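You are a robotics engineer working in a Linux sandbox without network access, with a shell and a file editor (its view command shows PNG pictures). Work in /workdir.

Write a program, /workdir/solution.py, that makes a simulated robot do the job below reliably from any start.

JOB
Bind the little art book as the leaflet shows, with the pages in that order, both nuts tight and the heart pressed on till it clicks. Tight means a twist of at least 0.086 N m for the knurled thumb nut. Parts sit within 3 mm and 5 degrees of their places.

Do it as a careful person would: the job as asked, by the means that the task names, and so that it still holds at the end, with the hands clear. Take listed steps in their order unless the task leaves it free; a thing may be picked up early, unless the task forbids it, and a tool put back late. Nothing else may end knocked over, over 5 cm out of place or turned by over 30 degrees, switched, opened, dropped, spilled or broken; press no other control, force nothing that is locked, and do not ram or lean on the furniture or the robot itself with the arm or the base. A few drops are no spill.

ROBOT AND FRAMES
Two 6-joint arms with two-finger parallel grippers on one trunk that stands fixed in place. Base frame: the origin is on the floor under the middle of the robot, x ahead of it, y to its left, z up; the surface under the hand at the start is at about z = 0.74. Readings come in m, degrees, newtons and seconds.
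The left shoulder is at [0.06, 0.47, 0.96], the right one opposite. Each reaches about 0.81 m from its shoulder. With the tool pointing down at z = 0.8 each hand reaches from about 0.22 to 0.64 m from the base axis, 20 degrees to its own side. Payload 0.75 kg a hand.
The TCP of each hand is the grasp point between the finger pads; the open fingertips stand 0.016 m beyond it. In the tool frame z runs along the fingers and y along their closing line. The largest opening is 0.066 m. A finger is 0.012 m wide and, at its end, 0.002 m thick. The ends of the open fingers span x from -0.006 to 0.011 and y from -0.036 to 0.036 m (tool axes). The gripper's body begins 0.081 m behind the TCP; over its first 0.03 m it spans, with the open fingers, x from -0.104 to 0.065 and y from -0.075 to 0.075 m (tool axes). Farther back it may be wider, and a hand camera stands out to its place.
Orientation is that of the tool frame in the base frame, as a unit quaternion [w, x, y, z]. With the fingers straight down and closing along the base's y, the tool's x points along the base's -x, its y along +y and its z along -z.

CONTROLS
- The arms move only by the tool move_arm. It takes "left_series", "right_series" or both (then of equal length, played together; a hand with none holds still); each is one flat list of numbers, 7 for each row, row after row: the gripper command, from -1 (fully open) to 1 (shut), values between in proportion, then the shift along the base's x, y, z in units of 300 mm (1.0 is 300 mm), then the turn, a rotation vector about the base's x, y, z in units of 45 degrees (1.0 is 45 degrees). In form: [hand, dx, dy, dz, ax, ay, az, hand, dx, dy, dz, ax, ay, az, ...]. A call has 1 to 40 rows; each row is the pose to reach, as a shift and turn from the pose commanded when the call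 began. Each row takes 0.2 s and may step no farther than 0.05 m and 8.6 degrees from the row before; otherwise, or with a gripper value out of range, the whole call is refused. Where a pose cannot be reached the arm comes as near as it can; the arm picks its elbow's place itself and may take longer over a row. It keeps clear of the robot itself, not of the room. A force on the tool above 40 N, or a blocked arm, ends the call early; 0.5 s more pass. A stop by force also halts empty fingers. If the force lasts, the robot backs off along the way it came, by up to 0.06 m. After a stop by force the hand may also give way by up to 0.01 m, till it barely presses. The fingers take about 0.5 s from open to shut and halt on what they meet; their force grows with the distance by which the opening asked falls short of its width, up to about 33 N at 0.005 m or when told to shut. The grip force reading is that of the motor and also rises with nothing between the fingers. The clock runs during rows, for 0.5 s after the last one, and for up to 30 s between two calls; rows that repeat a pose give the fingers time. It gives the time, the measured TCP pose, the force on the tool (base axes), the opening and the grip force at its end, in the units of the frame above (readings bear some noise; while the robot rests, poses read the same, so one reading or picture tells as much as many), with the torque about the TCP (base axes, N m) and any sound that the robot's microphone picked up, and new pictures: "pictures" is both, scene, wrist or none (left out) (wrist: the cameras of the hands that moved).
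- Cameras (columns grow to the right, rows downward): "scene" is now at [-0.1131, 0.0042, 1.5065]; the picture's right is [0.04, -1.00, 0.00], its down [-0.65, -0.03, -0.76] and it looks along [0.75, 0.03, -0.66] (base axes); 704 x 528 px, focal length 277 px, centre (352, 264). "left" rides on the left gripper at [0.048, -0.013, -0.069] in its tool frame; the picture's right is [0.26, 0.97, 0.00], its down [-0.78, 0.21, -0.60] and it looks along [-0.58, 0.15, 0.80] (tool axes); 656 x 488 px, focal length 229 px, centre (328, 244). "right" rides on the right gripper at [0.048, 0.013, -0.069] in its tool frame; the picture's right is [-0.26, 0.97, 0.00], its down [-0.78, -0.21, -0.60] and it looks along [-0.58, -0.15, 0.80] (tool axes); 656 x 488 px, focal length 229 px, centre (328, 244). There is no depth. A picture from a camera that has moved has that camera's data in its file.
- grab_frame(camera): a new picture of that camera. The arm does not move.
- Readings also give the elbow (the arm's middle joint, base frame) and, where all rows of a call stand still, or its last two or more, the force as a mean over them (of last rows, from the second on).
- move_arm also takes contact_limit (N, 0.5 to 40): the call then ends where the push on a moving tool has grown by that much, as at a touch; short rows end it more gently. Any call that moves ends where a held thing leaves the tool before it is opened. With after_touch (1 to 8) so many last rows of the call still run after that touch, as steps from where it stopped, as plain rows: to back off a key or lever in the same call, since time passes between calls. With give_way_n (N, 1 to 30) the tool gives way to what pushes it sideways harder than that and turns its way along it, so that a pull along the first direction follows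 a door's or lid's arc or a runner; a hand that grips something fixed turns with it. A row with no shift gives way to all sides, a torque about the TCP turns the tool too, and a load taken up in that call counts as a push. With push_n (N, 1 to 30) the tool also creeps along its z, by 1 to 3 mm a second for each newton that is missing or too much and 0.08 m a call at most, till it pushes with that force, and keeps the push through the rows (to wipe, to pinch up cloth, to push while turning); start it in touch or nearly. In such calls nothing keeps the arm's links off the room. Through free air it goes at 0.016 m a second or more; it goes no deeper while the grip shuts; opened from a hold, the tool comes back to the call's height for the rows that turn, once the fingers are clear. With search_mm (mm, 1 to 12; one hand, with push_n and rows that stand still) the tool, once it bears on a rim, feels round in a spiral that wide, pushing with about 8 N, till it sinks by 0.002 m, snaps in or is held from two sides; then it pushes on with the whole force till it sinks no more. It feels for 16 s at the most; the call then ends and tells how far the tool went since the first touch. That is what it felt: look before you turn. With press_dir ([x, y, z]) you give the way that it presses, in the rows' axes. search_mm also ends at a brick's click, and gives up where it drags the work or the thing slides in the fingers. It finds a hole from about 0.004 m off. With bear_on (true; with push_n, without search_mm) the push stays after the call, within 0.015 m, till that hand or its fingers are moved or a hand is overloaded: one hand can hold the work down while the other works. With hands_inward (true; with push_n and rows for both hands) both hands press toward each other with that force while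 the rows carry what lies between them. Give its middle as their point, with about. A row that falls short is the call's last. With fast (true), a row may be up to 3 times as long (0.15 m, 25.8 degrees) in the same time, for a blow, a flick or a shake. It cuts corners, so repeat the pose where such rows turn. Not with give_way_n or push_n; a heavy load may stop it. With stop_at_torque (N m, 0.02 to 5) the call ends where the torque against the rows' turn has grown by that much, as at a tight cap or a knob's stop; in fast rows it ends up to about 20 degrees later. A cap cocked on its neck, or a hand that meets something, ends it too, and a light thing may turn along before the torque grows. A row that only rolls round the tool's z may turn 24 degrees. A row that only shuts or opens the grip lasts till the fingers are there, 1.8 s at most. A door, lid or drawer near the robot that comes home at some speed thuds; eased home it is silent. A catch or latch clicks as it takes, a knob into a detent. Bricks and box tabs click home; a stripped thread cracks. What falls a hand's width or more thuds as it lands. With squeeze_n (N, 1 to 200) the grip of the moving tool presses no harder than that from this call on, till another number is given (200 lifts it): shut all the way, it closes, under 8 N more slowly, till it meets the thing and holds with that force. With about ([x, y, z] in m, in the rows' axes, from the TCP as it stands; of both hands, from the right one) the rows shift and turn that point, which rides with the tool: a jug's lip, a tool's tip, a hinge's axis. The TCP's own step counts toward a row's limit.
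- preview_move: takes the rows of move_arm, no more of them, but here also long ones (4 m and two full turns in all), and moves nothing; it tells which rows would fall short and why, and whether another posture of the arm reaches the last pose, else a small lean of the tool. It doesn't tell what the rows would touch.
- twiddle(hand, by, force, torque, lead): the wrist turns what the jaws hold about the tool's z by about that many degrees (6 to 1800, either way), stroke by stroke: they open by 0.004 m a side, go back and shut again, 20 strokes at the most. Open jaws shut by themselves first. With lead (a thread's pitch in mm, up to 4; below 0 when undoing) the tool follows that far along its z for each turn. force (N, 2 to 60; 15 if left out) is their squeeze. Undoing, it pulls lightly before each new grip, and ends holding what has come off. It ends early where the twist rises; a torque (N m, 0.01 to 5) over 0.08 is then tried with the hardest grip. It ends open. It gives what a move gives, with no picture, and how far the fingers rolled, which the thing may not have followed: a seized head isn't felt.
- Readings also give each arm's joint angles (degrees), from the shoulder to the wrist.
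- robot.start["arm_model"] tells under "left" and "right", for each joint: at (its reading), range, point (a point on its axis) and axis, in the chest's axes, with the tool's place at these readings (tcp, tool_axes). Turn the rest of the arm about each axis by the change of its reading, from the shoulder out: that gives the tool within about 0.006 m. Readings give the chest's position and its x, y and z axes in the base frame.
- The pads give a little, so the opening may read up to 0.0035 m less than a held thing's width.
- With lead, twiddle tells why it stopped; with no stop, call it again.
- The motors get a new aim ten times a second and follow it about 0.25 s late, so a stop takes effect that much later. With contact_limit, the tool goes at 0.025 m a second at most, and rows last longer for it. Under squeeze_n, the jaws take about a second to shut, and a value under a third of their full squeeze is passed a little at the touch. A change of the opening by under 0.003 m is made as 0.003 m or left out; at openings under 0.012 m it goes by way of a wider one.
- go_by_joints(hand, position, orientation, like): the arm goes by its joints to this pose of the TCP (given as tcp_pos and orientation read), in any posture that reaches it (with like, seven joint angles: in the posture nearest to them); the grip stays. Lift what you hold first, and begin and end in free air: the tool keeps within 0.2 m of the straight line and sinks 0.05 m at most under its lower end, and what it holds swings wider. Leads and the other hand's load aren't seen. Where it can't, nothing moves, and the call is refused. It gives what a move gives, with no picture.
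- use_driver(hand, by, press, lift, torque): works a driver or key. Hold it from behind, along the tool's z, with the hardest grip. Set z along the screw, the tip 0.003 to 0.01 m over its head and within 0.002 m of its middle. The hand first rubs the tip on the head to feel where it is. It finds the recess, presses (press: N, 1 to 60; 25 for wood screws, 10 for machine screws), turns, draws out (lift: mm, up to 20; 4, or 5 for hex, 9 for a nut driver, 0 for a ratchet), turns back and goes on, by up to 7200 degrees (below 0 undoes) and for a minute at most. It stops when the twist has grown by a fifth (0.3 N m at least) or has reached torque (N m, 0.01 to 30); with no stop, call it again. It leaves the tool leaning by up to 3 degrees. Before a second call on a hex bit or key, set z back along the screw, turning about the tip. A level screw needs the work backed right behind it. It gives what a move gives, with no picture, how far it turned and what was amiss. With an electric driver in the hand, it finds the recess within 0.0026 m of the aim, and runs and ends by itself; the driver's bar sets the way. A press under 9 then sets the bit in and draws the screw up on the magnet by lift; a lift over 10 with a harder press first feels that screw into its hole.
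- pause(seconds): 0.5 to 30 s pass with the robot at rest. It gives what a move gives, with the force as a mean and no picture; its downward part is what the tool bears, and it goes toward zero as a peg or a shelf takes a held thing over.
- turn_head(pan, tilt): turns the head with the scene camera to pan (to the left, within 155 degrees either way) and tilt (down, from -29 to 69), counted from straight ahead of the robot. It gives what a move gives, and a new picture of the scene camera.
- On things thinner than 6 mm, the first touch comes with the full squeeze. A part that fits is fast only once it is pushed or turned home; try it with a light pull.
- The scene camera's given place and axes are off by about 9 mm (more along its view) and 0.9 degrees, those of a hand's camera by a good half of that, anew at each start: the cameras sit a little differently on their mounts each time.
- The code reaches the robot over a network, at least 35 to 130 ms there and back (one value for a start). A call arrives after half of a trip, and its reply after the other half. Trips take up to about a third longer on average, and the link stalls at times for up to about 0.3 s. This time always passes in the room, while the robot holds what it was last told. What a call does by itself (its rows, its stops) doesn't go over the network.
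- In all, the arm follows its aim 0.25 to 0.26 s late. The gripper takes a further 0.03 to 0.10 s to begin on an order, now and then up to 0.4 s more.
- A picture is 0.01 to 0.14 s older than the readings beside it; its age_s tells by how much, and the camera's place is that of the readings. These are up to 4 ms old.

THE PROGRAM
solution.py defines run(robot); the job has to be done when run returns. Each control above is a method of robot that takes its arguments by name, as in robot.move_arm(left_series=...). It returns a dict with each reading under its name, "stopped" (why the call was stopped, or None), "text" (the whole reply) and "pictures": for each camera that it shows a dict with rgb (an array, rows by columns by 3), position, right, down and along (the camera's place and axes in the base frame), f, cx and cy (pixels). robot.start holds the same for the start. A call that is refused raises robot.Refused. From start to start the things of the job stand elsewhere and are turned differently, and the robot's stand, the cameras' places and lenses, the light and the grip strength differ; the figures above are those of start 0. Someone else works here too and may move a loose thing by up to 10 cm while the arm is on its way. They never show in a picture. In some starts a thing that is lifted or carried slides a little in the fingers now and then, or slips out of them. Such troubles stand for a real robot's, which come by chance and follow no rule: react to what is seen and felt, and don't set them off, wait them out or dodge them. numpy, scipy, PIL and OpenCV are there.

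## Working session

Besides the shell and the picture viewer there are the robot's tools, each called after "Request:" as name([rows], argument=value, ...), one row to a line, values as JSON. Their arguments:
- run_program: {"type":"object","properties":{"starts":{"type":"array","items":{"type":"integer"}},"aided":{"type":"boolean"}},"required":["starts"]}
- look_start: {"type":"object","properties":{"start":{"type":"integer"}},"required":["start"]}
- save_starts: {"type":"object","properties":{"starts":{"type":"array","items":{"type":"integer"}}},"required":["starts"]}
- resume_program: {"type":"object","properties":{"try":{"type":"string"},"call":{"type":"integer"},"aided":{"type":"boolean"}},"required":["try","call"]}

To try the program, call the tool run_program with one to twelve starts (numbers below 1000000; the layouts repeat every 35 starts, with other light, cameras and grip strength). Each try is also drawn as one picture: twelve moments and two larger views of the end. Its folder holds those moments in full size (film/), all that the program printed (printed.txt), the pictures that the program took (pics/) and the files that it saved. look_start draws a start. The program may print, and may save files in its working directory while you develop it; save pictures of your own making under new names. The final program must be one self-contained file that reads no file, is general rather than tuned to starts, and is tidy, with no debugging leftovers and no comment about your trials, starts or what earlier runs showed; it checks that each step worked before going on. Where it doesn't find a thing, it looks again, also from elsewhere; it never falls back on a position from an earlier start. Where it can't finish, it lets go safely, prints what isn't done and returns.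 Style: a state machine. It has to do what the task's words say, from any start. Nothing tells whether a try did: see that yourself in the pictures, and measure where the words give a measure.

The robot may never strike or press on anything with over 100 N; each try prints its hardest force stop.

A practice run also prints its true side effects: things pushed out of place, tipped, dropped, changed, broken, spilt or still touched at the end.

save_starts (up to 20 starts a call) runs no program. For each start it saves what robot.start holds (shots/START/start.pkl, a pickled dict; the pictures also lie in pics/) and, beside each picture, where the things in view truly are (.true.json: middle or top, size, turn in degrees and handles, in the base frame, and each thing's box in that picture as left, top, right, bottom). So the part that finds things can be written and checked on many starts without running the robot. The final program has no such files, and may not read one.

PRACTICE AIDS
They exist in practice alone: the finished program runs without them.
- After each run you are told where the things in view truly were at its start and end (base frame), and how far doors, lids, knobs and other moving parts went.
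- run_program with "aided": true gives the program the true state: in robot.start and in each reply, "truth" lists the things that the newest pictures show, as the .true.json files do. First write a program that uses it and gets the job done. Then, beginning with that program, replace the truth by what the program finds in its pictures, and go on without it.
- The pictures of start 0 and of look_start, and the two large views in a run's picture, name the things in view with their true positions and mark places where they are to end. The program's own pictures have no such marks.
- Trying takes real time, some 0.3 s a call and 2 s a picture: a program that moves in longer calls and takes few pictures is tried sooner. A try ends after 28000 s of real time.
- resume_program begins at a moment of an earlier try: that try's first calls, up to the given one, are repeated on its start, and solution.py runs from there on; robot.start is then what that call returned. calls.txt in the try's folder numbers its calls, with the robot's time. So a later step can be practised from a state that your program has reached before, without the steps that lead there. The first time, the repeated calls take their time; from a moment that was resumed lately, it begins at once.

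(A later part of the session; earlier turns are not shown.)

```bash
cd /workdir && ls && ls src dev runs && for s in 0 4 7 10 11 14; do echo == $s; cat runs/012_start$s/notes.txt; done
```

```text
dev
pics
runs
shots
solution.py
src
start0
dev:
__pycache__
band.py
book.py
build.py
cols.py
fing.pkl
fing.py
fing2.py
fing3.py
fitm.py
fitm2.py
harness.py
jlog.py
kin.py
lib0.py
meas1.py
mont.py
ortho0.py
reach.py
trk.py
trk2.py
vis0.py

runs:
002_start1
003_start0
004_start1
005_start1
006_start1
006_start2
006_start3
006_start7
007_start1
008_start1
008_start7
009_start7
010_start7
011_start7
012_start0
012_start10
012_start11
012_start14
012_start4
012_start7

src:
a_core.py
== 0
left 4 [ 0.1 -0.1  0.1] -0.11 [ 1.2 -0.2 -0. ] -0.13
left 10 [ 0.1  0.1 -0. ] 0.15 [ 0.6  0.4 -1. ] 0.26
left 8 [0.2 0.2 0.6] 0.09 [ 0.9 -0.3 -0.7] -0.03
left 12 [ 0.5 -0.   1. ] 0.26 [ 1.  -0.3 -1.9] 0.2
right 5 [-0.1  0.3  0.9] -0.13 [ 0.3  0.8 -0.9] -0.02
right 12 [-0.3  0.1  0.3] 0.01 [-0.4  0.5 -0.3] 0.05
right 4 [-0.   0.1  0.6] -0.11 [-0.9  0.3  0.5] -0.1
right 4 [-0.1 -0.1  0.3] 0.05 [-0.   1.   0.7] 0.05
== 4
left 14 [0.3 0.  0.4] -0.08 [ 0.8  0.  -0.7] -0.06
left 14 [0.4 0.2 0.1] -0.01 [ 0.6  0.3 -0.5] -0.06
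left 4 [-0.2  0.  -0.2] 0.03 [0.3 0.3 0.3] 0.15
left 8 [ 0.2 -0.3 -0.2] 0.02 [ 0.7 -0.5  0.2] 0.14
right 13 [ 0.1 -0.   0.4] -0.16 [-0.3 -0.8 -1.2] -0.28
right 14 [0.4 0.8 1.7] 0.05 [-0.1  0.3 -0.7] 0.06
right 5 [-0.3  0.1  0.8] 0.0 [-0.   0.5  0.1] -0.09
right 4 [ 0.  -0.2  0.2] 0.01 [0.4 0.7 0.1] 0.0
== 7
left 9 [ 0.1 -0.1  0.4] -0.09 [ 0.5 -0.1  0.5] 0.13
left 13 [ 0.1 -0.2  0.9] 0.14 [0.3 0.1 0.1] 0.07
left 8 [ 0.3 -0.1  0.5] 0.17 [ 1.2 -0.5  0.2] 0.36
left 12 [ 0.1  0.2 -0.2] -0.19 [ 0.7  0.2 -1.3] 0.03
right 4 [0.1 0.2 1.1] 0.05 [-0.4  0.2 -4.6] -0.06
right 9 [ 0.2 -0.  -0.1] -0.1 [-0.8 -0.3 -0.6] -0.22
right 4 [0.3 0.3 0.4] -0.05 [-0.9  0.4 -0.7] 0.01
right 4 [0.1 0.4 0. ] -0.12 [-0.4 -0.2 -0.8] -0.18
== 10
left 14 [ 1.3 -0.1  2.1] 0.11 [1.5 1.  0.6] 0.02
left 4 [ 0.3 -0.2  0.1] -0.27 [-0.1  0.1  0.3] -0.16
left 14 [ 0.4 -0.6  0.2] -0.03 [-0.1  1.3 -0.7] -0.07
left 4 [-0.1 -0.1  0.5] -0.14 [ 0.2 -0.5  0.2] -0.11
right 10 [-0.1 -0.3  1. ] -0.1 [-0.6  0.5  0.4] -0.09
right 14 [-0.2 -0.   0.6] 0.02 [-0.2  0.1  0.4] -0.01
right 13 [ 0.2 -0.  -0.7] -0.06 [-0.5 -0.3 -1. ] -0.02
right 5 [ 0.1 -0.2 -0. ] -0.07 [-0.1  0.5  0.1] -0.06
== 11
left 12 [ 1.3  0.1 -0.5] 0.03 [1.5 1.1 0.8] 0.03
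left 5 [-0.  -0.1  0.4] -0.12 [ 0.   0.4 -0.7] -0.03
left 10 [-0.1 -0.3  1.3] 0.08 [0.9 1.6 1. ] 0.16
left 7 [ 0.3 -0.3 -0.7] -0.14 [ 0.3 -0.1 -1.4] -0.14
right 15 [-0.2  0.5  0.2] 0.03 [-0.4  0.5 -0.7] 0.08
right 15 [-0.2 -0.   1.2] -0.11 [-0.2  0.3  2.3] -0.22
right 12 [-0.2  0.3 -0.3] -0.14 [-0.5  0.5 -0.9] 0.02
right 12 [-0.8  1.1 -0.4] 0.06 [-0.8  1.4 -0.2] 0.22
== 14
left 14 [0.7 1.2 0. ] 0.15 [ 0.4  1.2 -0.2] 0.06
left 15 [0.  0.6 0.9] -0.04 [0.6 0.2 1.5] -0.05
left 10 [ 0.4 -0.2  1.1] 0.05 [ 0.9 -0.1 -1. ] 0.22
left 4 [0.1 0.1 0.9] 0.07 [ 0.6 -0.1 -0.6] 0.18
right 8 [-0.2 -0.1  1. ] -0.18 [-0.2 -0.   1.3] -0.26
right 9 [-0.3 -0.   0.2] -0.1 [-0.1  0.7  1.2] -0.11
right 14 [ 0.4 -0.1  0.6] -0.17 [-1.1 -0.   0.4] -0.26
right 4 [-0.3  0.   0.6] -0.13 [-0.6 -0.2  0.2] -0.1
```

```bash
cd /workdir && cat src/a_core.py && cat dev/harness.py && cat dev/build.py && cat solution.py
```

```text
"""Bind the art book: stack pages, spacers and front cover on the posts, screw on the nuts, press on the heart."""

import itertools
from dataclasses import dataclass, field

import cv2
import numpy as np
from scipy.ndimage import gaussian_filter1d, map_coordinates
from scipy.optimize import least_squares
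from scipy.spatial.transform import Rotation

MM = 0.001
DEG = np.pi / 180


class Setback(Exception):
    """A step has not worked; the state machine decides how to go on."""


# ---------------------------------------------------------------------------------------------
# Poses, as 4 x 4 matrices
# ---------------------------------------------------------------------------------------------

def shift(x=0.0, y=0.0, z=0.0):
    pose = np.eye(4)
    pose[:3, 3] = x, y, z
    return pose


def turn(axis, angle):
    i, j = {"x": (1, 2), "y": (2, 0), "z": (0, 1)}[axis]
    pose = np.eye(4)
    pose[i, i] = pose[j, j] = np.cos(angle)
    pose[j, i], pose[i, j] = np.sin(angle), -np.sin(angle)
    return pose


def rigid(position, rotation):
    pose = shift(*position)
    pose[:3, :3] = rotation
    return pose


def nudge(step):
    """The pose for a shift (step[:3]) and a rotation vector (step[3:])."""
    return rigid(step[:3], cv2.Rodrigues(np.array(step[3:], float))[0])


def inverse(pose):
    return rigid(-pose[:3, 3] @ pose[:3, :3], pose[:3, :3].T)


def apply(pose, points):
    return np.asarray(points) @ pose[:3, :3].T + pose[:3, 3]


def gap(start, end):
    """Shift and rotation vector from one pose to another, in the axes that both are given in."""
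    rotation = Rotation.from_matrix(end[:3, :3] @ start[:3, :3].T)
    return np.r_[end[:3, 3] - start[:3, 3], rotation.as_rotvec()]


def moved(pose, step):
    """The pose after a step as gap gives it."""
    return rigid(pose[:3, 3] + step[:3], nudge(step)[:3, :3] @ pose[:3, :3])


def level(x, y, z, yaw):
    return shift(x, y, z) @ turn("z", yaw)


def yaw_of(pose):
    return np.arctan2(pose[1, 0], pose[0, 0])


def wrap(angle):
    return (angle + np.pi) % (2 * np.pi) - np.pi


def distance(a, b):
    """Distance of two poses as seen from above."""
    return np.hypot(*(a[:2, 3] - b[:2, 3]))


def pointing(yaw, lean=0.0):
    """A tool that points down. At yaw 0 its camera is on the robot's side; a lean about the
    closing line takes the wrist toward the camera's side."""
    return turn("z", yaw) @ turn("y", np.pi - lean)


# ---------------------------------------------------------------------------------------------
# The arms
# ---------------------------------------------------------------------------------------------

UPPER_ARM = np.array([0.06, 0.0, 0.3])
FOREARM, HAND = 0.3, 0.1998
WRIST_REACH = 0.595
FULL_OPENING = 0.066
FINGERTIP = np.array([3.7, 0.0, 15.7]) * MM
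LINK_MASSES = 0.8, 0.7, 0.9
# A joint trails its aim by sag + sense * friction; both grow with the joint's load (deg, deg / N m).
SAG = np.array([[0, -0.146, 0.457, 0.016, 0, 0], [0, -0.139, -0.3, -0.67, -0.24, 0]]) * DEG
FRICTION = np.array([[0.18, 0.104, 0.2, 0.05, 0.05, 0.3], [0, 0.081, 0.053, 0.34, 0.39, 0]]) * DEG
# Spread of what the readings do not show: joint zeros, the shoulder's pose, the camera's mount.
FLAW_SPREAD = np.r_[[3 * DEG] * 6, [6 * MM] * 3, [0.5 * DEG] * 3, [5 * MM] * 3, [0.5 * DEG] * 3]


def pose_read(reply, side):
    w, x, y, z = reply[side + "_orientation"]
    return rigid(reply[side + "_tcp_pos"], Rotation.from_quat([x, y, z, w]).as_matrix())


def camera_given(picture):
    axes = np.array([picture["right"], picture["down"], picture["along"]]).T
    return rigid(picture["position"], Rotation.from_matrix(axes).as_matrix())


class Arm:
    """One arm: its kinematics, the flaws of its readings, and moves that make up for friction."""

    def __init__(self, robot, side):
        self.robot, self.side = robot, side
        self.sign = 1 if side == "left" else -1
        model = robot.start["arm_model"][side]
        self.shoulder = np.round(np.add(robot.start["chest position"], model["point"][1]), 3)
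        self.limits = np.delete(model["range"], 2, axis=0).T * DEG
        self.mount = rigid(
            np.array([47.8, -12.7 * self.sign, -69.4]) * MM,
            Rotation.from_matrix([[0.2559 * self.sign, -0.7756, -0.5772],
                                  [0.9667, 0.2053 * self.sign, 0.1528 * self.sign],
                                  [0.0, -0.5969, 0.8022]]).as_matrix())
        self.flaws = np.zeros(18)
        self.grip = -1.0
        self.aim = None
        self.sense = np.zeros(6)
        self.extra_lag = {1: np.zeros(6), -1: np.zeros(6)}
        self.note(robot.start)

    # Kinematics

    def chain(self, q):
        """The frames of the six joints for the ideal arm; the last one is the tool's."""
        base = shift(*self.shoulder) @ turn("z", -self.sign * q[0])
        upper = base @ turn("y", q[1])
        elbow = upper @ shift(*UPPER_ARM) @ turn("y", q[2])
        fore = elbow @ shift(z=FOREARM) @ turn("z", -self.sign * q[3])
        wrist = fore @ turn("y", q[4])
        return base, upper, elbow, fore, wrist, wrist @ shift(z=HAND) @ turn("z", -self.sign * q[5])

    def ideal_joints(self, tool):
        wrist = tool[:3, 3] - HAND * tool[:3, 2] - self.shoulder
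        span, upper = np.linalg.norm(wrist), np.linalg.norm(UPPER_ARM)
        kink = np.arctan2(UPPER_ARM[0], UPPER_ARM[2])
        bend = np.arccos(np.clip((span**2 - upper**2 - FOREARM**2) / (2 * upper * FOREARM), -1, 1))
        pan = np.arctan2(wrist[1], wrist[0])
        lift = (np.arccos(wrist[2] / span) - kink
                - np.arctan2(FOREARM * np.sin(bend), upper + FOREARM * np.cos(bend)))
        rest = (turn("z", pan) @ turn("y", lift + bend + kink))[:3, :3].T @ tool[:3, :3]
        return np.array([-self.sign * pan, lift, bend + kink,
                         -self.sign * np.arctan2(rest[1, 2], rest[0, 2]),
                         np.arccos(np.clip(rest[2, 2], -1, 1)),
                         -self.sign * np.arctan2(rest[2, 1], -rest[2, 0])])

    def footing(self, flaws):
        return shift(*self.shoulder) @ nudge(flaws[6:12]) @ shift(*-self.shoulder)

    def tool_at(self, q, flaws=None):
        """Where the tool truly is when the joints read q."""
        flaws = self.flaws if flaws is None else flaws
        return self.footing(flaws) @ self.chain(q + flaws[:6])[-1]

    def camera_in_tool(self, flaws=None):
        return moved(self.mount, (self.flaws if flaws is None else flaws)[12:])

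    def joints_for(self, tool):
        """The joint readings that truly put the tool there."""
        return self.ideal_joints(inverse(self.footing(self.flaws)) @ tool) - self.flaws[:6]

    def spare(self, tool):
        """How much reach is left at that pose; negative where the arm cannot get there."""
        q = self.joints_for(tool)
        if np.any(q < self.limits[0] + 4 * DEG) or np.any(q > self.limits[1] - 4 * DEG) or q[4] < 20 * DEG:
            return -1.0
        wrist = apply(inverse(self.footing(self.flaws)) @ tool, [0, 0, -HAND])
        return min(WRIST_REACH - np.linalg.norm(wrist - self.shoulder),
                   WRIST_REACH - np.linalg.norm(self.chain(q)[3][:3, 3] - self.shoulder) + 6 * MM)

    @property
    def tool(self):
        return self.tool_at(self.joints)

    def lag(self, q, sense):
        """How far each joint's aim has to lie beyond q while the joint runs in that sense."""
        frames = self.chain(q)
        origins = np.array([frame[:3, 3] for frame in frames])
        axes = np.array([f[:3, 1] if k in (1, 2, 4) else -self.sign * f[:3, 2] for k, f in enumerate(frames)])
        centres = (origins[1] + origins[2]) / 2, (origins[2] + origins[3]) / 2, apply(frames[4], [0, 0, 0.08])
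        load = np.zeros(6)
        for mass, centre, joints in zip(LINK_MASSES, centres, (2, 3, 5)):
            torque = np.cross(centre - origins, [0, 0, -9.81 * mass])
            load[:joints] += (axes * torque).sum(1)[:joints]
        extra = ((1 + sense) * self.extra_lag[1] + (1 - sense) * self.extra_lag[-1]) / 2
        return SAG[0] + SAG[1] * load + sense * (FRICTION[0] + FRICTION[1] * abs(load)) + extra

    # Moves

    def note(self, reply):
        """Take in a reply. Joint angles and tool pose are both rounded, so they are fitted together."""
        self.reply = reply
        q = np.delete(reply[self.side + "_joint angles"], 2) * DEG
        here, rounding = self.chain(q)[-1], np.array([0.1 * MM] * 3 + [0.115 * DEG] * 3)
        slopes = np.array([gap(here, self.chain(q + 1e-4 * unit)[-1]) / 1e-4 / rounding for unit in np.eye(6)]).T
        miss = gap(here, pose_read(reply, self.side)) / rounding
        self.joints = q + np.linalg.solve(slopes.T @ slopes + np.eye(6) / (0.1 * DEG) ** 2, slopes.T @ miss)
        self.opening = reply[self.side + "_grip_width"]
        self.force = np.array(reply[self.side + "_force"])
        return reply

    def take_aim(self):
        """Give the arm an absolute aim at its present place, so that later rows have a known origin."""
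        self.sense = np.zeros(6)
        self.aim = self.chain(self.joints + self.lag(self.joints, self.sense))[-1]
        x, y, z, w = Rotation.from_matrix(self.aim[:3, :3]).as_quat().tolist()
        self.note(self.robot.go_by_joints(hand=self.side, position=self.aim[:3, 3].tolist(), orientation=[w, x, y, z]))

    def play(self, aims, **options):
        """Play aims (poses of the ideal arm) as rows. Returns why they were stopped, if they were."""
        for first in range(0, len(aims), 40):
            rows = []
            for aim in aims[first:first + 40]:
                step = gap(self.aim, aim) / ([0.3] * 3 + [45 * DEG] * 3)
                rows += [float(self.grip), *np.round(step, 7).tolist()]
            self.note(self.robot.move_arm(**{self.side + "_series": rows}, **options))
            self.aim = aim
            if self.reply["stopped"]:
                self.aim, self.sense = pose_read(self.reply, self.side), np.zeros(6)
                return self.reply["stopped"]
        return None

    def glide(self, *goals, speed=0.12, **options):
        """Take the tool along straight lines through true poses; good to a millimetre or two."""
        aims, start, last, here = [self.aim], self.joints, self.joints, self.tool
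        for goal in goals:
            first, change = self.joints_for(here), self.joints_for(goal) - self.joints_for(here)
            way = goal[:3, 3] - here[:3, 3]
            rows = int(max(np.linalg.norm(way) / (0.2 * speed), abs(change).max() / (5 * DEG))) + 2
            for share in (1 - np.cos(np.linspace(0, np.pi, rows + 1)[1:])) / 2:
                q = self.joints_for(rigid(here[:3, 3] + share * way, self.tool_at(first + share * change)[:3, :3]))
                running = abs(q - last) > 0.05 * DEG
                self.sense, last = np.where(running, np.sign(q - last), self.sense), np.where(running, q, last)
                origin = aims[-1]
                step = gap(origin, self.chain(q + self.lag(q, self.sense))[-1])
                pieces = int(max(np.linalg.norm(step[:3]) / 0.045, np.linalg.norm(step[3:]) / (8 * DEG))) + 1
                aims += [moved(origin, step * (k + 1) / pieces) for k in range(pieces)]
            here = goal
        stopped = self.play(aims[1:], **options)
        if not stopped:
            miss = np.clip(q - self.joints, -0.4 * DEG, 0.4 * DEG) * (abs(q - start) > 0.5 * DEG)
            for sense, extra in self.extra_lag.items():
                extra += 0.15 * miss * (self.sense == sense)
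        return stopped

    def creep(self, step, rows=1, **options):
        """Shift the aim without turning it. The motors follow that far more finely than a turn,
        provided that the joints already run in that sense."""
        ideal = self.chain(self.joints)[-1]
        probes = [self.ideal_joints(shift(*unit * MM) @ ideal) for unit in np.eye(3)]
        slopes = np.array([self.tool_at(q)[:3, 3] - self.tool[:3, 3] for q in probes]).T / MM
        step, before = np.linalg.solve(slopes, step), self.joints
        stopped = self.play([shift(*step * (k + 1) / rows) @ self.aim for k in range(rows)], **options)
        self.sense = np.where(abs(self.joints - before) > 0.15 * DEG, np.sign(self.joints - before), self.sense)
        return stopped

    def home_in(self, goal, held, tolerance, tries=3):
        """Bring the frame `held` (given in the tool) onto goal. It comes down from one side, so that
        no joint has to reverse on the way or in a descent after it. Returns the sideways miss."""
        tool = goal @ inverse(held)
        outward = (apply(tool, [0, 0, -HAND]) - self.shoulder) * [1, 1, 0]
        outward /= np.linalg.norm(outward)
        axes = np.array([outward, np.cross([0, 0, 1], outward), [0, 0, 1]])
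        slant = np.array([1.0, 0.8, 2.5]) * MM
        for _ in range(tries):
            self.glide(shift(*7 * slant @ axes) @ tool, shift(*3.5 * slant @ axes) @ tool, speed=0.06)
            if abs(gap(self.tool @ held, goal)[5]) > tolerance / (40 * MM) + 0.2 * DEG and _ < tries - 1:
                continue
            for lead in (1.6, 0.5, 0.0, 0.0, 0.0):
                miss = axes @ gap(self.tool @ held, goal)[:3]
                step = np.minimum(miss + lead * slant, 0)
                if lead == 0 and np.hypot(*step[:2]) < tolerance / 2 and step[2] > -0.8 * MM:
                    break
                if self.creep(step @ axes):
                    raise Setback("the hand met something on its way down")
            miss = np.hypot(*gap(self.tool @ held, goal)[:2])
            if miss < tolerance:
                break
        return miss

    def set_opening(self, opening, **options):
        self.grip = float(np.clip(1 - 2 * opening / FULL_OPENING, -1, 1))
        self.play([self.aim] * 2, **options)
"""dev only: records what the robot replies, and plays it back offline."""
import pickle, numpy as np, cv2, os, sys, time, traceback
def strip(r):
    r=dict(r)
    if r.get('pictures'): r['pictures']={k:{a:b for a,b in p.items() if a!='rgb'} for k,p in r['pictures'].items()}
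    return r
class Recorder:
    def __init__(s,robot):
        s._r=robot; s.start=robot.start; s.Refused=robot.Refused; s.log=[('start',{},strip(robot.start))]
    def __getattr__(s,name):
        f=getattr(s._r,name)
        def call(**kw):
            try: r=f(**kw)
            except s.Refused as e:
                s.log.append((name,kw,{'refused':str(e)})); raise
            s.log.append((name,kw,strip(r))); return r
        return call
    def save(s): pickle.dump(s.log,open('rec.pkl','wb'))
class End(BaseException): pass
class Player:
    class Refused(Exception): pass
    def __init__(s,d,upto=None,then=None):
        s.d=d; s.log=pickle.load(open(d+'/rec.pkl','rb')); s.i=0; s.start=s.get(0); s.upto=upto or len(s.log)-1; s.then=then
        if then: s.Refused=then.Refused
    def get(s,i):
        r=dict(s.log[i][2])
        if r.get('pictures'): r['pictures']={k:dict(p,rgb=cv2.imread(f'{s.d}/pics/{i:03d}_{k}.png')[...,::-1].copy()) for k,p in r['pictures'].items()}
        return r
    def __getattr__(s,name):
        def call(**kw):
            s.i+=1
            if s.i>s.upto:
                if s.then: return getattr(s.then,name)(**kw)
                raise End()
            if s.log[s.i][0]!=name: print('replay differs at',s.i,name,s.log[s.i][0]); raise End()
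            if 'refused' in s.log[s.i][2]: raise s.Refused(s.log[s.i][2]['refused'])
            return s.get(s.i)
        return call
import glob
open('/workdir/dev/book.py','w').write('\n\n'.join(open(f).read() for f in sorted(glob.glob('/workdir/src/*.py'))))
import sys; sys.path.insert(0,'/workdir/dev')
from book import *
from harness import Recorder
import pickle
def run(robot):
    robot=Recorder(robot); rng=np.random.default_rng(1); out=open('notes.txt','w')
    try:
      T=np.array([t['centre'] for t in robot.start['truth'] if t['name']!='back cover']); lo,hi=T.min(0),T.max(0)
      arms=[Arm(robot,s) for s in('left','right')]
      for a in arms:
          a.take_aim(); a.glide(shift(0.30,a.sign*.5,1.03)@pointing(0))
      for a in arms:
        s=a.sign
        for x,y,z,yaw,lean in((.36,.44,.96,30,-10),(.38,.30,.99,-20,5),(.38,.18,.96,90,-15),(.33,.06,.93,60,-20)):
            a.glide(shift(x,s*y,z)@pointing(s*yaw*DEG,lean*DEG)); robot.grab_frame(camera=a.side)
        looks=itertools.cycle([(90,-25,.15),(-60,10,.19),(0,0,.14),(90,0,.2),(-90,25,.17),(45,-20,.18),(-30,20,.21)])
        for k,y in enumerate(np.linspace(lo[1],hi[1],6)[::s]):
          for x in (lo[0]+.03,hi[0])[::1 if k%2 else -1]:
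            for _ in range(7):
                yaw,lean,h=next(looks); R=pointing(s*yaw*DEG,lean*DEG); d=R[:3,:3]@[-.2,0,1]; c=np.array([x,y,.755])+d/d[2]*h*1.15
                g=shift(*c-R[:3,:3]@a.mount[:3,3])@R
                if a.spare(g)>0 and .24<g[0,3]<hi[0]-.03 and g[2,3]>.845:
                    a.glide(g); robot.grab_frame(camera=a.side); break
        held=shift(*FINGERTIP)
        for k in range(4):
            g=shift(0.36+rng.uniform(-.03,.03),s*rng.uniform(0.0,0.2),0.84)@pointing(s*90*DEG,-25*DEG); Tl=g@inverse(held)
            a.glide(shift(-.02,s*.045,.02)@Tl); n=len(robot.log); r=a.home_in(g,held,.5*MM); n=len(robot.log)-n
            e1=gap(a.tool@held,g); a.creep([0,0,-.006],2); e2=gap(a.tool@held,shift(z=-.006)@g)
            print(a.side,n,np.round(e1[:3]*1000,1),round(e1[5]/DEG,2),np.round(e2[:3]*1000,1),round(e2[5]/DEG,2),file=out)
        a.glide(shift(0.30,a.sign*.5,1.03)@pointing(0))
    finally: robot.save(); out.close()
```

```bash
cd /workdir && ls runs/012_start0 runs/012_start0/pics && python3 dev/mont.py $(ls runs/012_start0/pics/*left.png | head -10 | tail -9) -c 3 -s 0.8 -o /tmp/m.png && cat dev/mont.py | head -20
```

```text
runs/012_start0:
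calls.txt
film
film.png
notes.txt
pics
printed.txt
rec.pkl
solution.py

runs/012_start0/pics:
000_left.json
000_left.png
000_right.json
000_right.png
000_scene.json
000_scene.png
008_left.json
008_left.png
010_left.json
010_left.png
013_left.json
013_left.png
015_left.json
015_left.png
018_left.json
018_left.png
021_left.json
021_left.png
023_left.json
023_left.png
026_left.json
026_left.png
028_left.json
028_left.png
030_left.json
030_left.png
033_left.json
033_left.png
035_left.json
035_left.png
090_right.json
090_right.png
092_right.json
092_right.png
095_right.json
095_right.png
097_right.json
097_right.png
100_right.json
100_right.png
102_right.json
102_right.png
105_right.json
105_right.png
107_right.json
107_right.png
import sys
from PIL import Image, ImageDraw
def mont(files,cols=2,out='/tmp/m.png',scale=1.0,crop=None):
    ims=[Image.open(f).convert('RGB') for f in files]
    if crop: ims=[i.crop(crop) for i in ims]
    ims=[i.resize((int(i.width*scale),int(i.height*scale)),Image.LANCZOS) for i in ims]
    w=max(i.width for i in ims);h=max(i.height for i in ims)
    W=Image.new('RGB',(w*cols,h*((len(ims)+cols-1)//cols)))
    for k,im in enumerate(ims):
        ImageDraw.Draw(im).text((3,3),files[k].split('/')[-1],fill=(255,255,0))
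        W.paste(im,((k%cols)*w,(k//cols)*h))
    W.save(out)
if __name__=='__main__':
    import argparse
    a=argparse.ArgumentParser(); a.add_argument('f',nargs='+'); a.add_argument('-c',type=int,default=2); a.add_argument('-s',type=float,default=1); a.add_argument('-o',default='/tmp/m.png'); a.add_argument('--crop',type=int,nargs=4)
    a=a.parse_args(); mont(a.f,a.c,a.o,a.s,a.crop)
```

View /tmp/m.png

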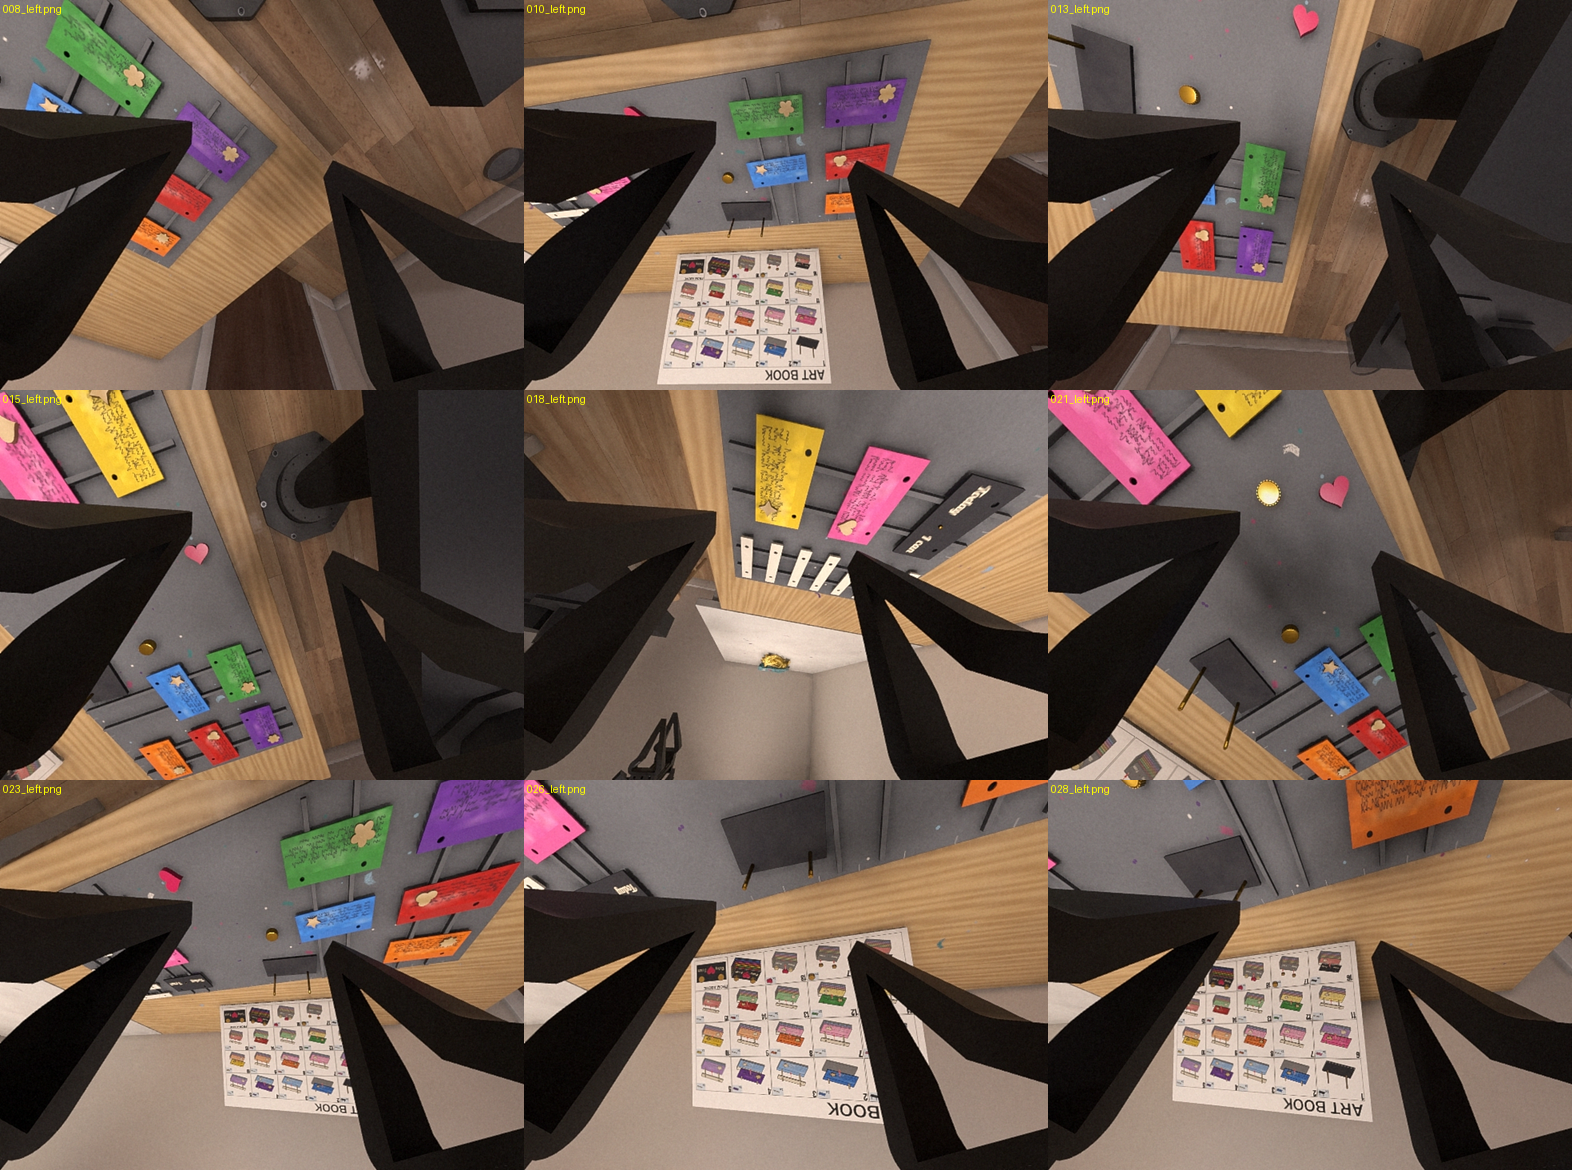

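View /workdir/start0/pics/000_scene.png

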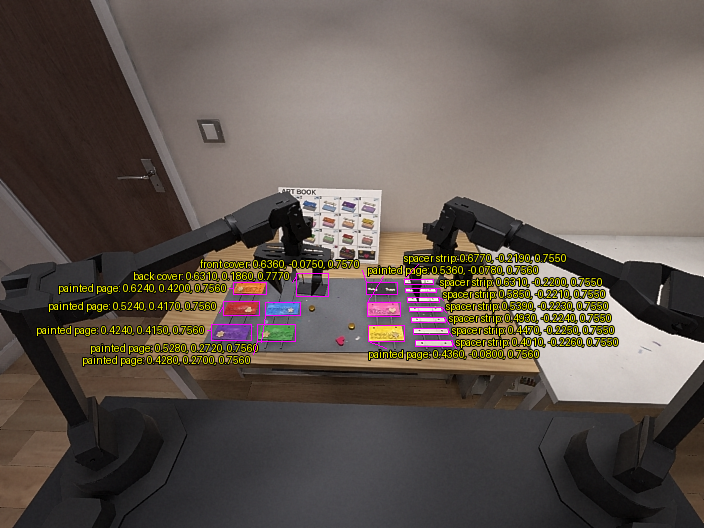

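```bash
cd /workdir && cat dev/vis0.py | head -80; python3 - <<'E'
import pickle
L=pickle.load(open('runs/012_start0/rec.pkl','rb'))
print(L[8][0],L[8][2].keys()); print(L[8][2]['pictures']); print(L[0][2]['truth'][:3]); print(L[0][2]['pictures']['scene'])
E
cat runs/012_start0/printed.txt | head -30
```

```text
import sys; sys.path.insert(0,'dev')
import numpy as np,cv2,pickle
from lib0 import down
import kin
for s in range(20):
    d=pickle.load(open(f'shots/{s}/start.pkl','rb'))
    e=[kin.fk(h,np.radians(np.delete(d[h+'_joint angles'],2)))[0]-d[h+'_tcp_pos'] for h in('left','right')]
    print(s,np.round(np.abs(e).max()*1000,1),d['chest position'],d['arm_model']['left']['point'][1],end=' | ')
B=np.array([[-1.3,0,15.7],[8.7,0,15.7],[8.2,6,11.2],[-23,6,-54.5],[5.5,4,-34.5],[24,28,-53.5],[-35,24,-71]])
S=np.array([[-11,5.5,0],[27,20,-48],[28.5,26,-47.5],[29,8,-50.5],[26.5,26,-54],[-9,6,-66],[18,27,-68.5],[-12,5,-80],[-38,40,-98.5]])
c=np.array([47.8,-12.7,-69.4]);Rc=np.array([[.2559,.9667,0],[-.7756,.2053,-.5969],[-.5772,.1528,.8022]]).T
def pr(P):
    Y=(P-c)@Rc; z=np.maximum(Y[...,2],4); return np.stack([Y[...,0]/z*229.3+328,Y[...,1]/z*229.3+244],-1)
rows=[]
for lean in(-25,0,25):
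  row=[]
  for w,up in((58,4),(58,35),(18,4),(18,35)):
    m=np.full((488,656),255,np.uint8); R=down(90,lean)
    tip=np.array([3.7,0,15.7]); toT=lambda W:tip+(W+[0,0,3])@R
    cv2.fillConvexPoly(m,pr(toT(np.array([[-w/2,-55,0],[w/2,-55,0],[w/2,55,0],[-w/2,55,0]]))).astype(np.int32),160)
    for sg in(1,-1):
        for H in(B,S): cv2.fillConvexPoly(m,cv2.convexHull(pr((H+[0,w/2,0])*[1,sg,1]).astype(np.int32)),60)
    xs=np.arange(110,-110,-1.);ys=np.arange(150,-150,-1.)
    W=np.stack(np.broadcast_arrays(xs[:,None],ys[None],-up-3.),-1); uv=pr(toT(W)).astype(np.float32)
    im=cv2.cvtColor(cv2.remap(m,uv[...,0],uv[...,1],cv2.INTER_NEAREST),cv2.COLOR_GRAY2BGR)
    for y in(-36,36): cv2.circle(im,(150-y,110-int(w/2-9)),3,(0,0,255))
    cv2.putText(im,f'lean {lean} w{w} up{up}',(5,12),0,.45,(0,160,0)); row.append(im)
  rows.append(np.hstack(row))
cv2.imwrite('/tmp/m.png',np.vstack(rows))
grab_frame dict_keys(['stopped', 'text', 'taken', 'truth', 'pictures'])
{'left': {'position': array([0.324 , 0.3074, 1.055 ]), 'right': array([ 0.0905,  0.9956, -0.023 ]), 'down': array([ 0.7487, -0.0528,  0.6607]), 'along': array([ 0.6567, -0.077 , -0.7503]), 'f': 229.3, 'cx': 328.0, 'cy': 244.0, 'age_s': 0.028}}
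[{'name': 'back cover', 'centre': [0.631, 0.186, 0.777], 'size': [0.11, 0.058, 0.061], 'yaw': -95.0, 'tilt': 0, 'foot_top_z': [0.746, 0.807]}, {'name': 'painted page', 'centre': [0.528, 0.272, 0.756], 'size': [0.11, 0.058, 0.006], 'yaw': -87.0, 'tilt': 0, 'foot_top_z': [0.753, 0.759]}, {'name': 'spacer strip', 'centre': [0.401, -0.226, 0.755], 'size': [0.11, 0.018, 0.004], 'yaw': -89.0, 'tilt': 0, 'foot_top_z': [0.753, 0.757]}]
{'position': array([-0.1131,  0.0042,  1.5065]), 'right': array([ 0.0444, -0.999 ,  0.    ]), 'down': array([-0.6546, -0.0291, -0.7554]), 'along': array([ 0.7546,  0.0335, -0.6553]), 'f': 277.3, 'cx': 352.0, 'cy': 264.0, 'age_s': 0.029}
```

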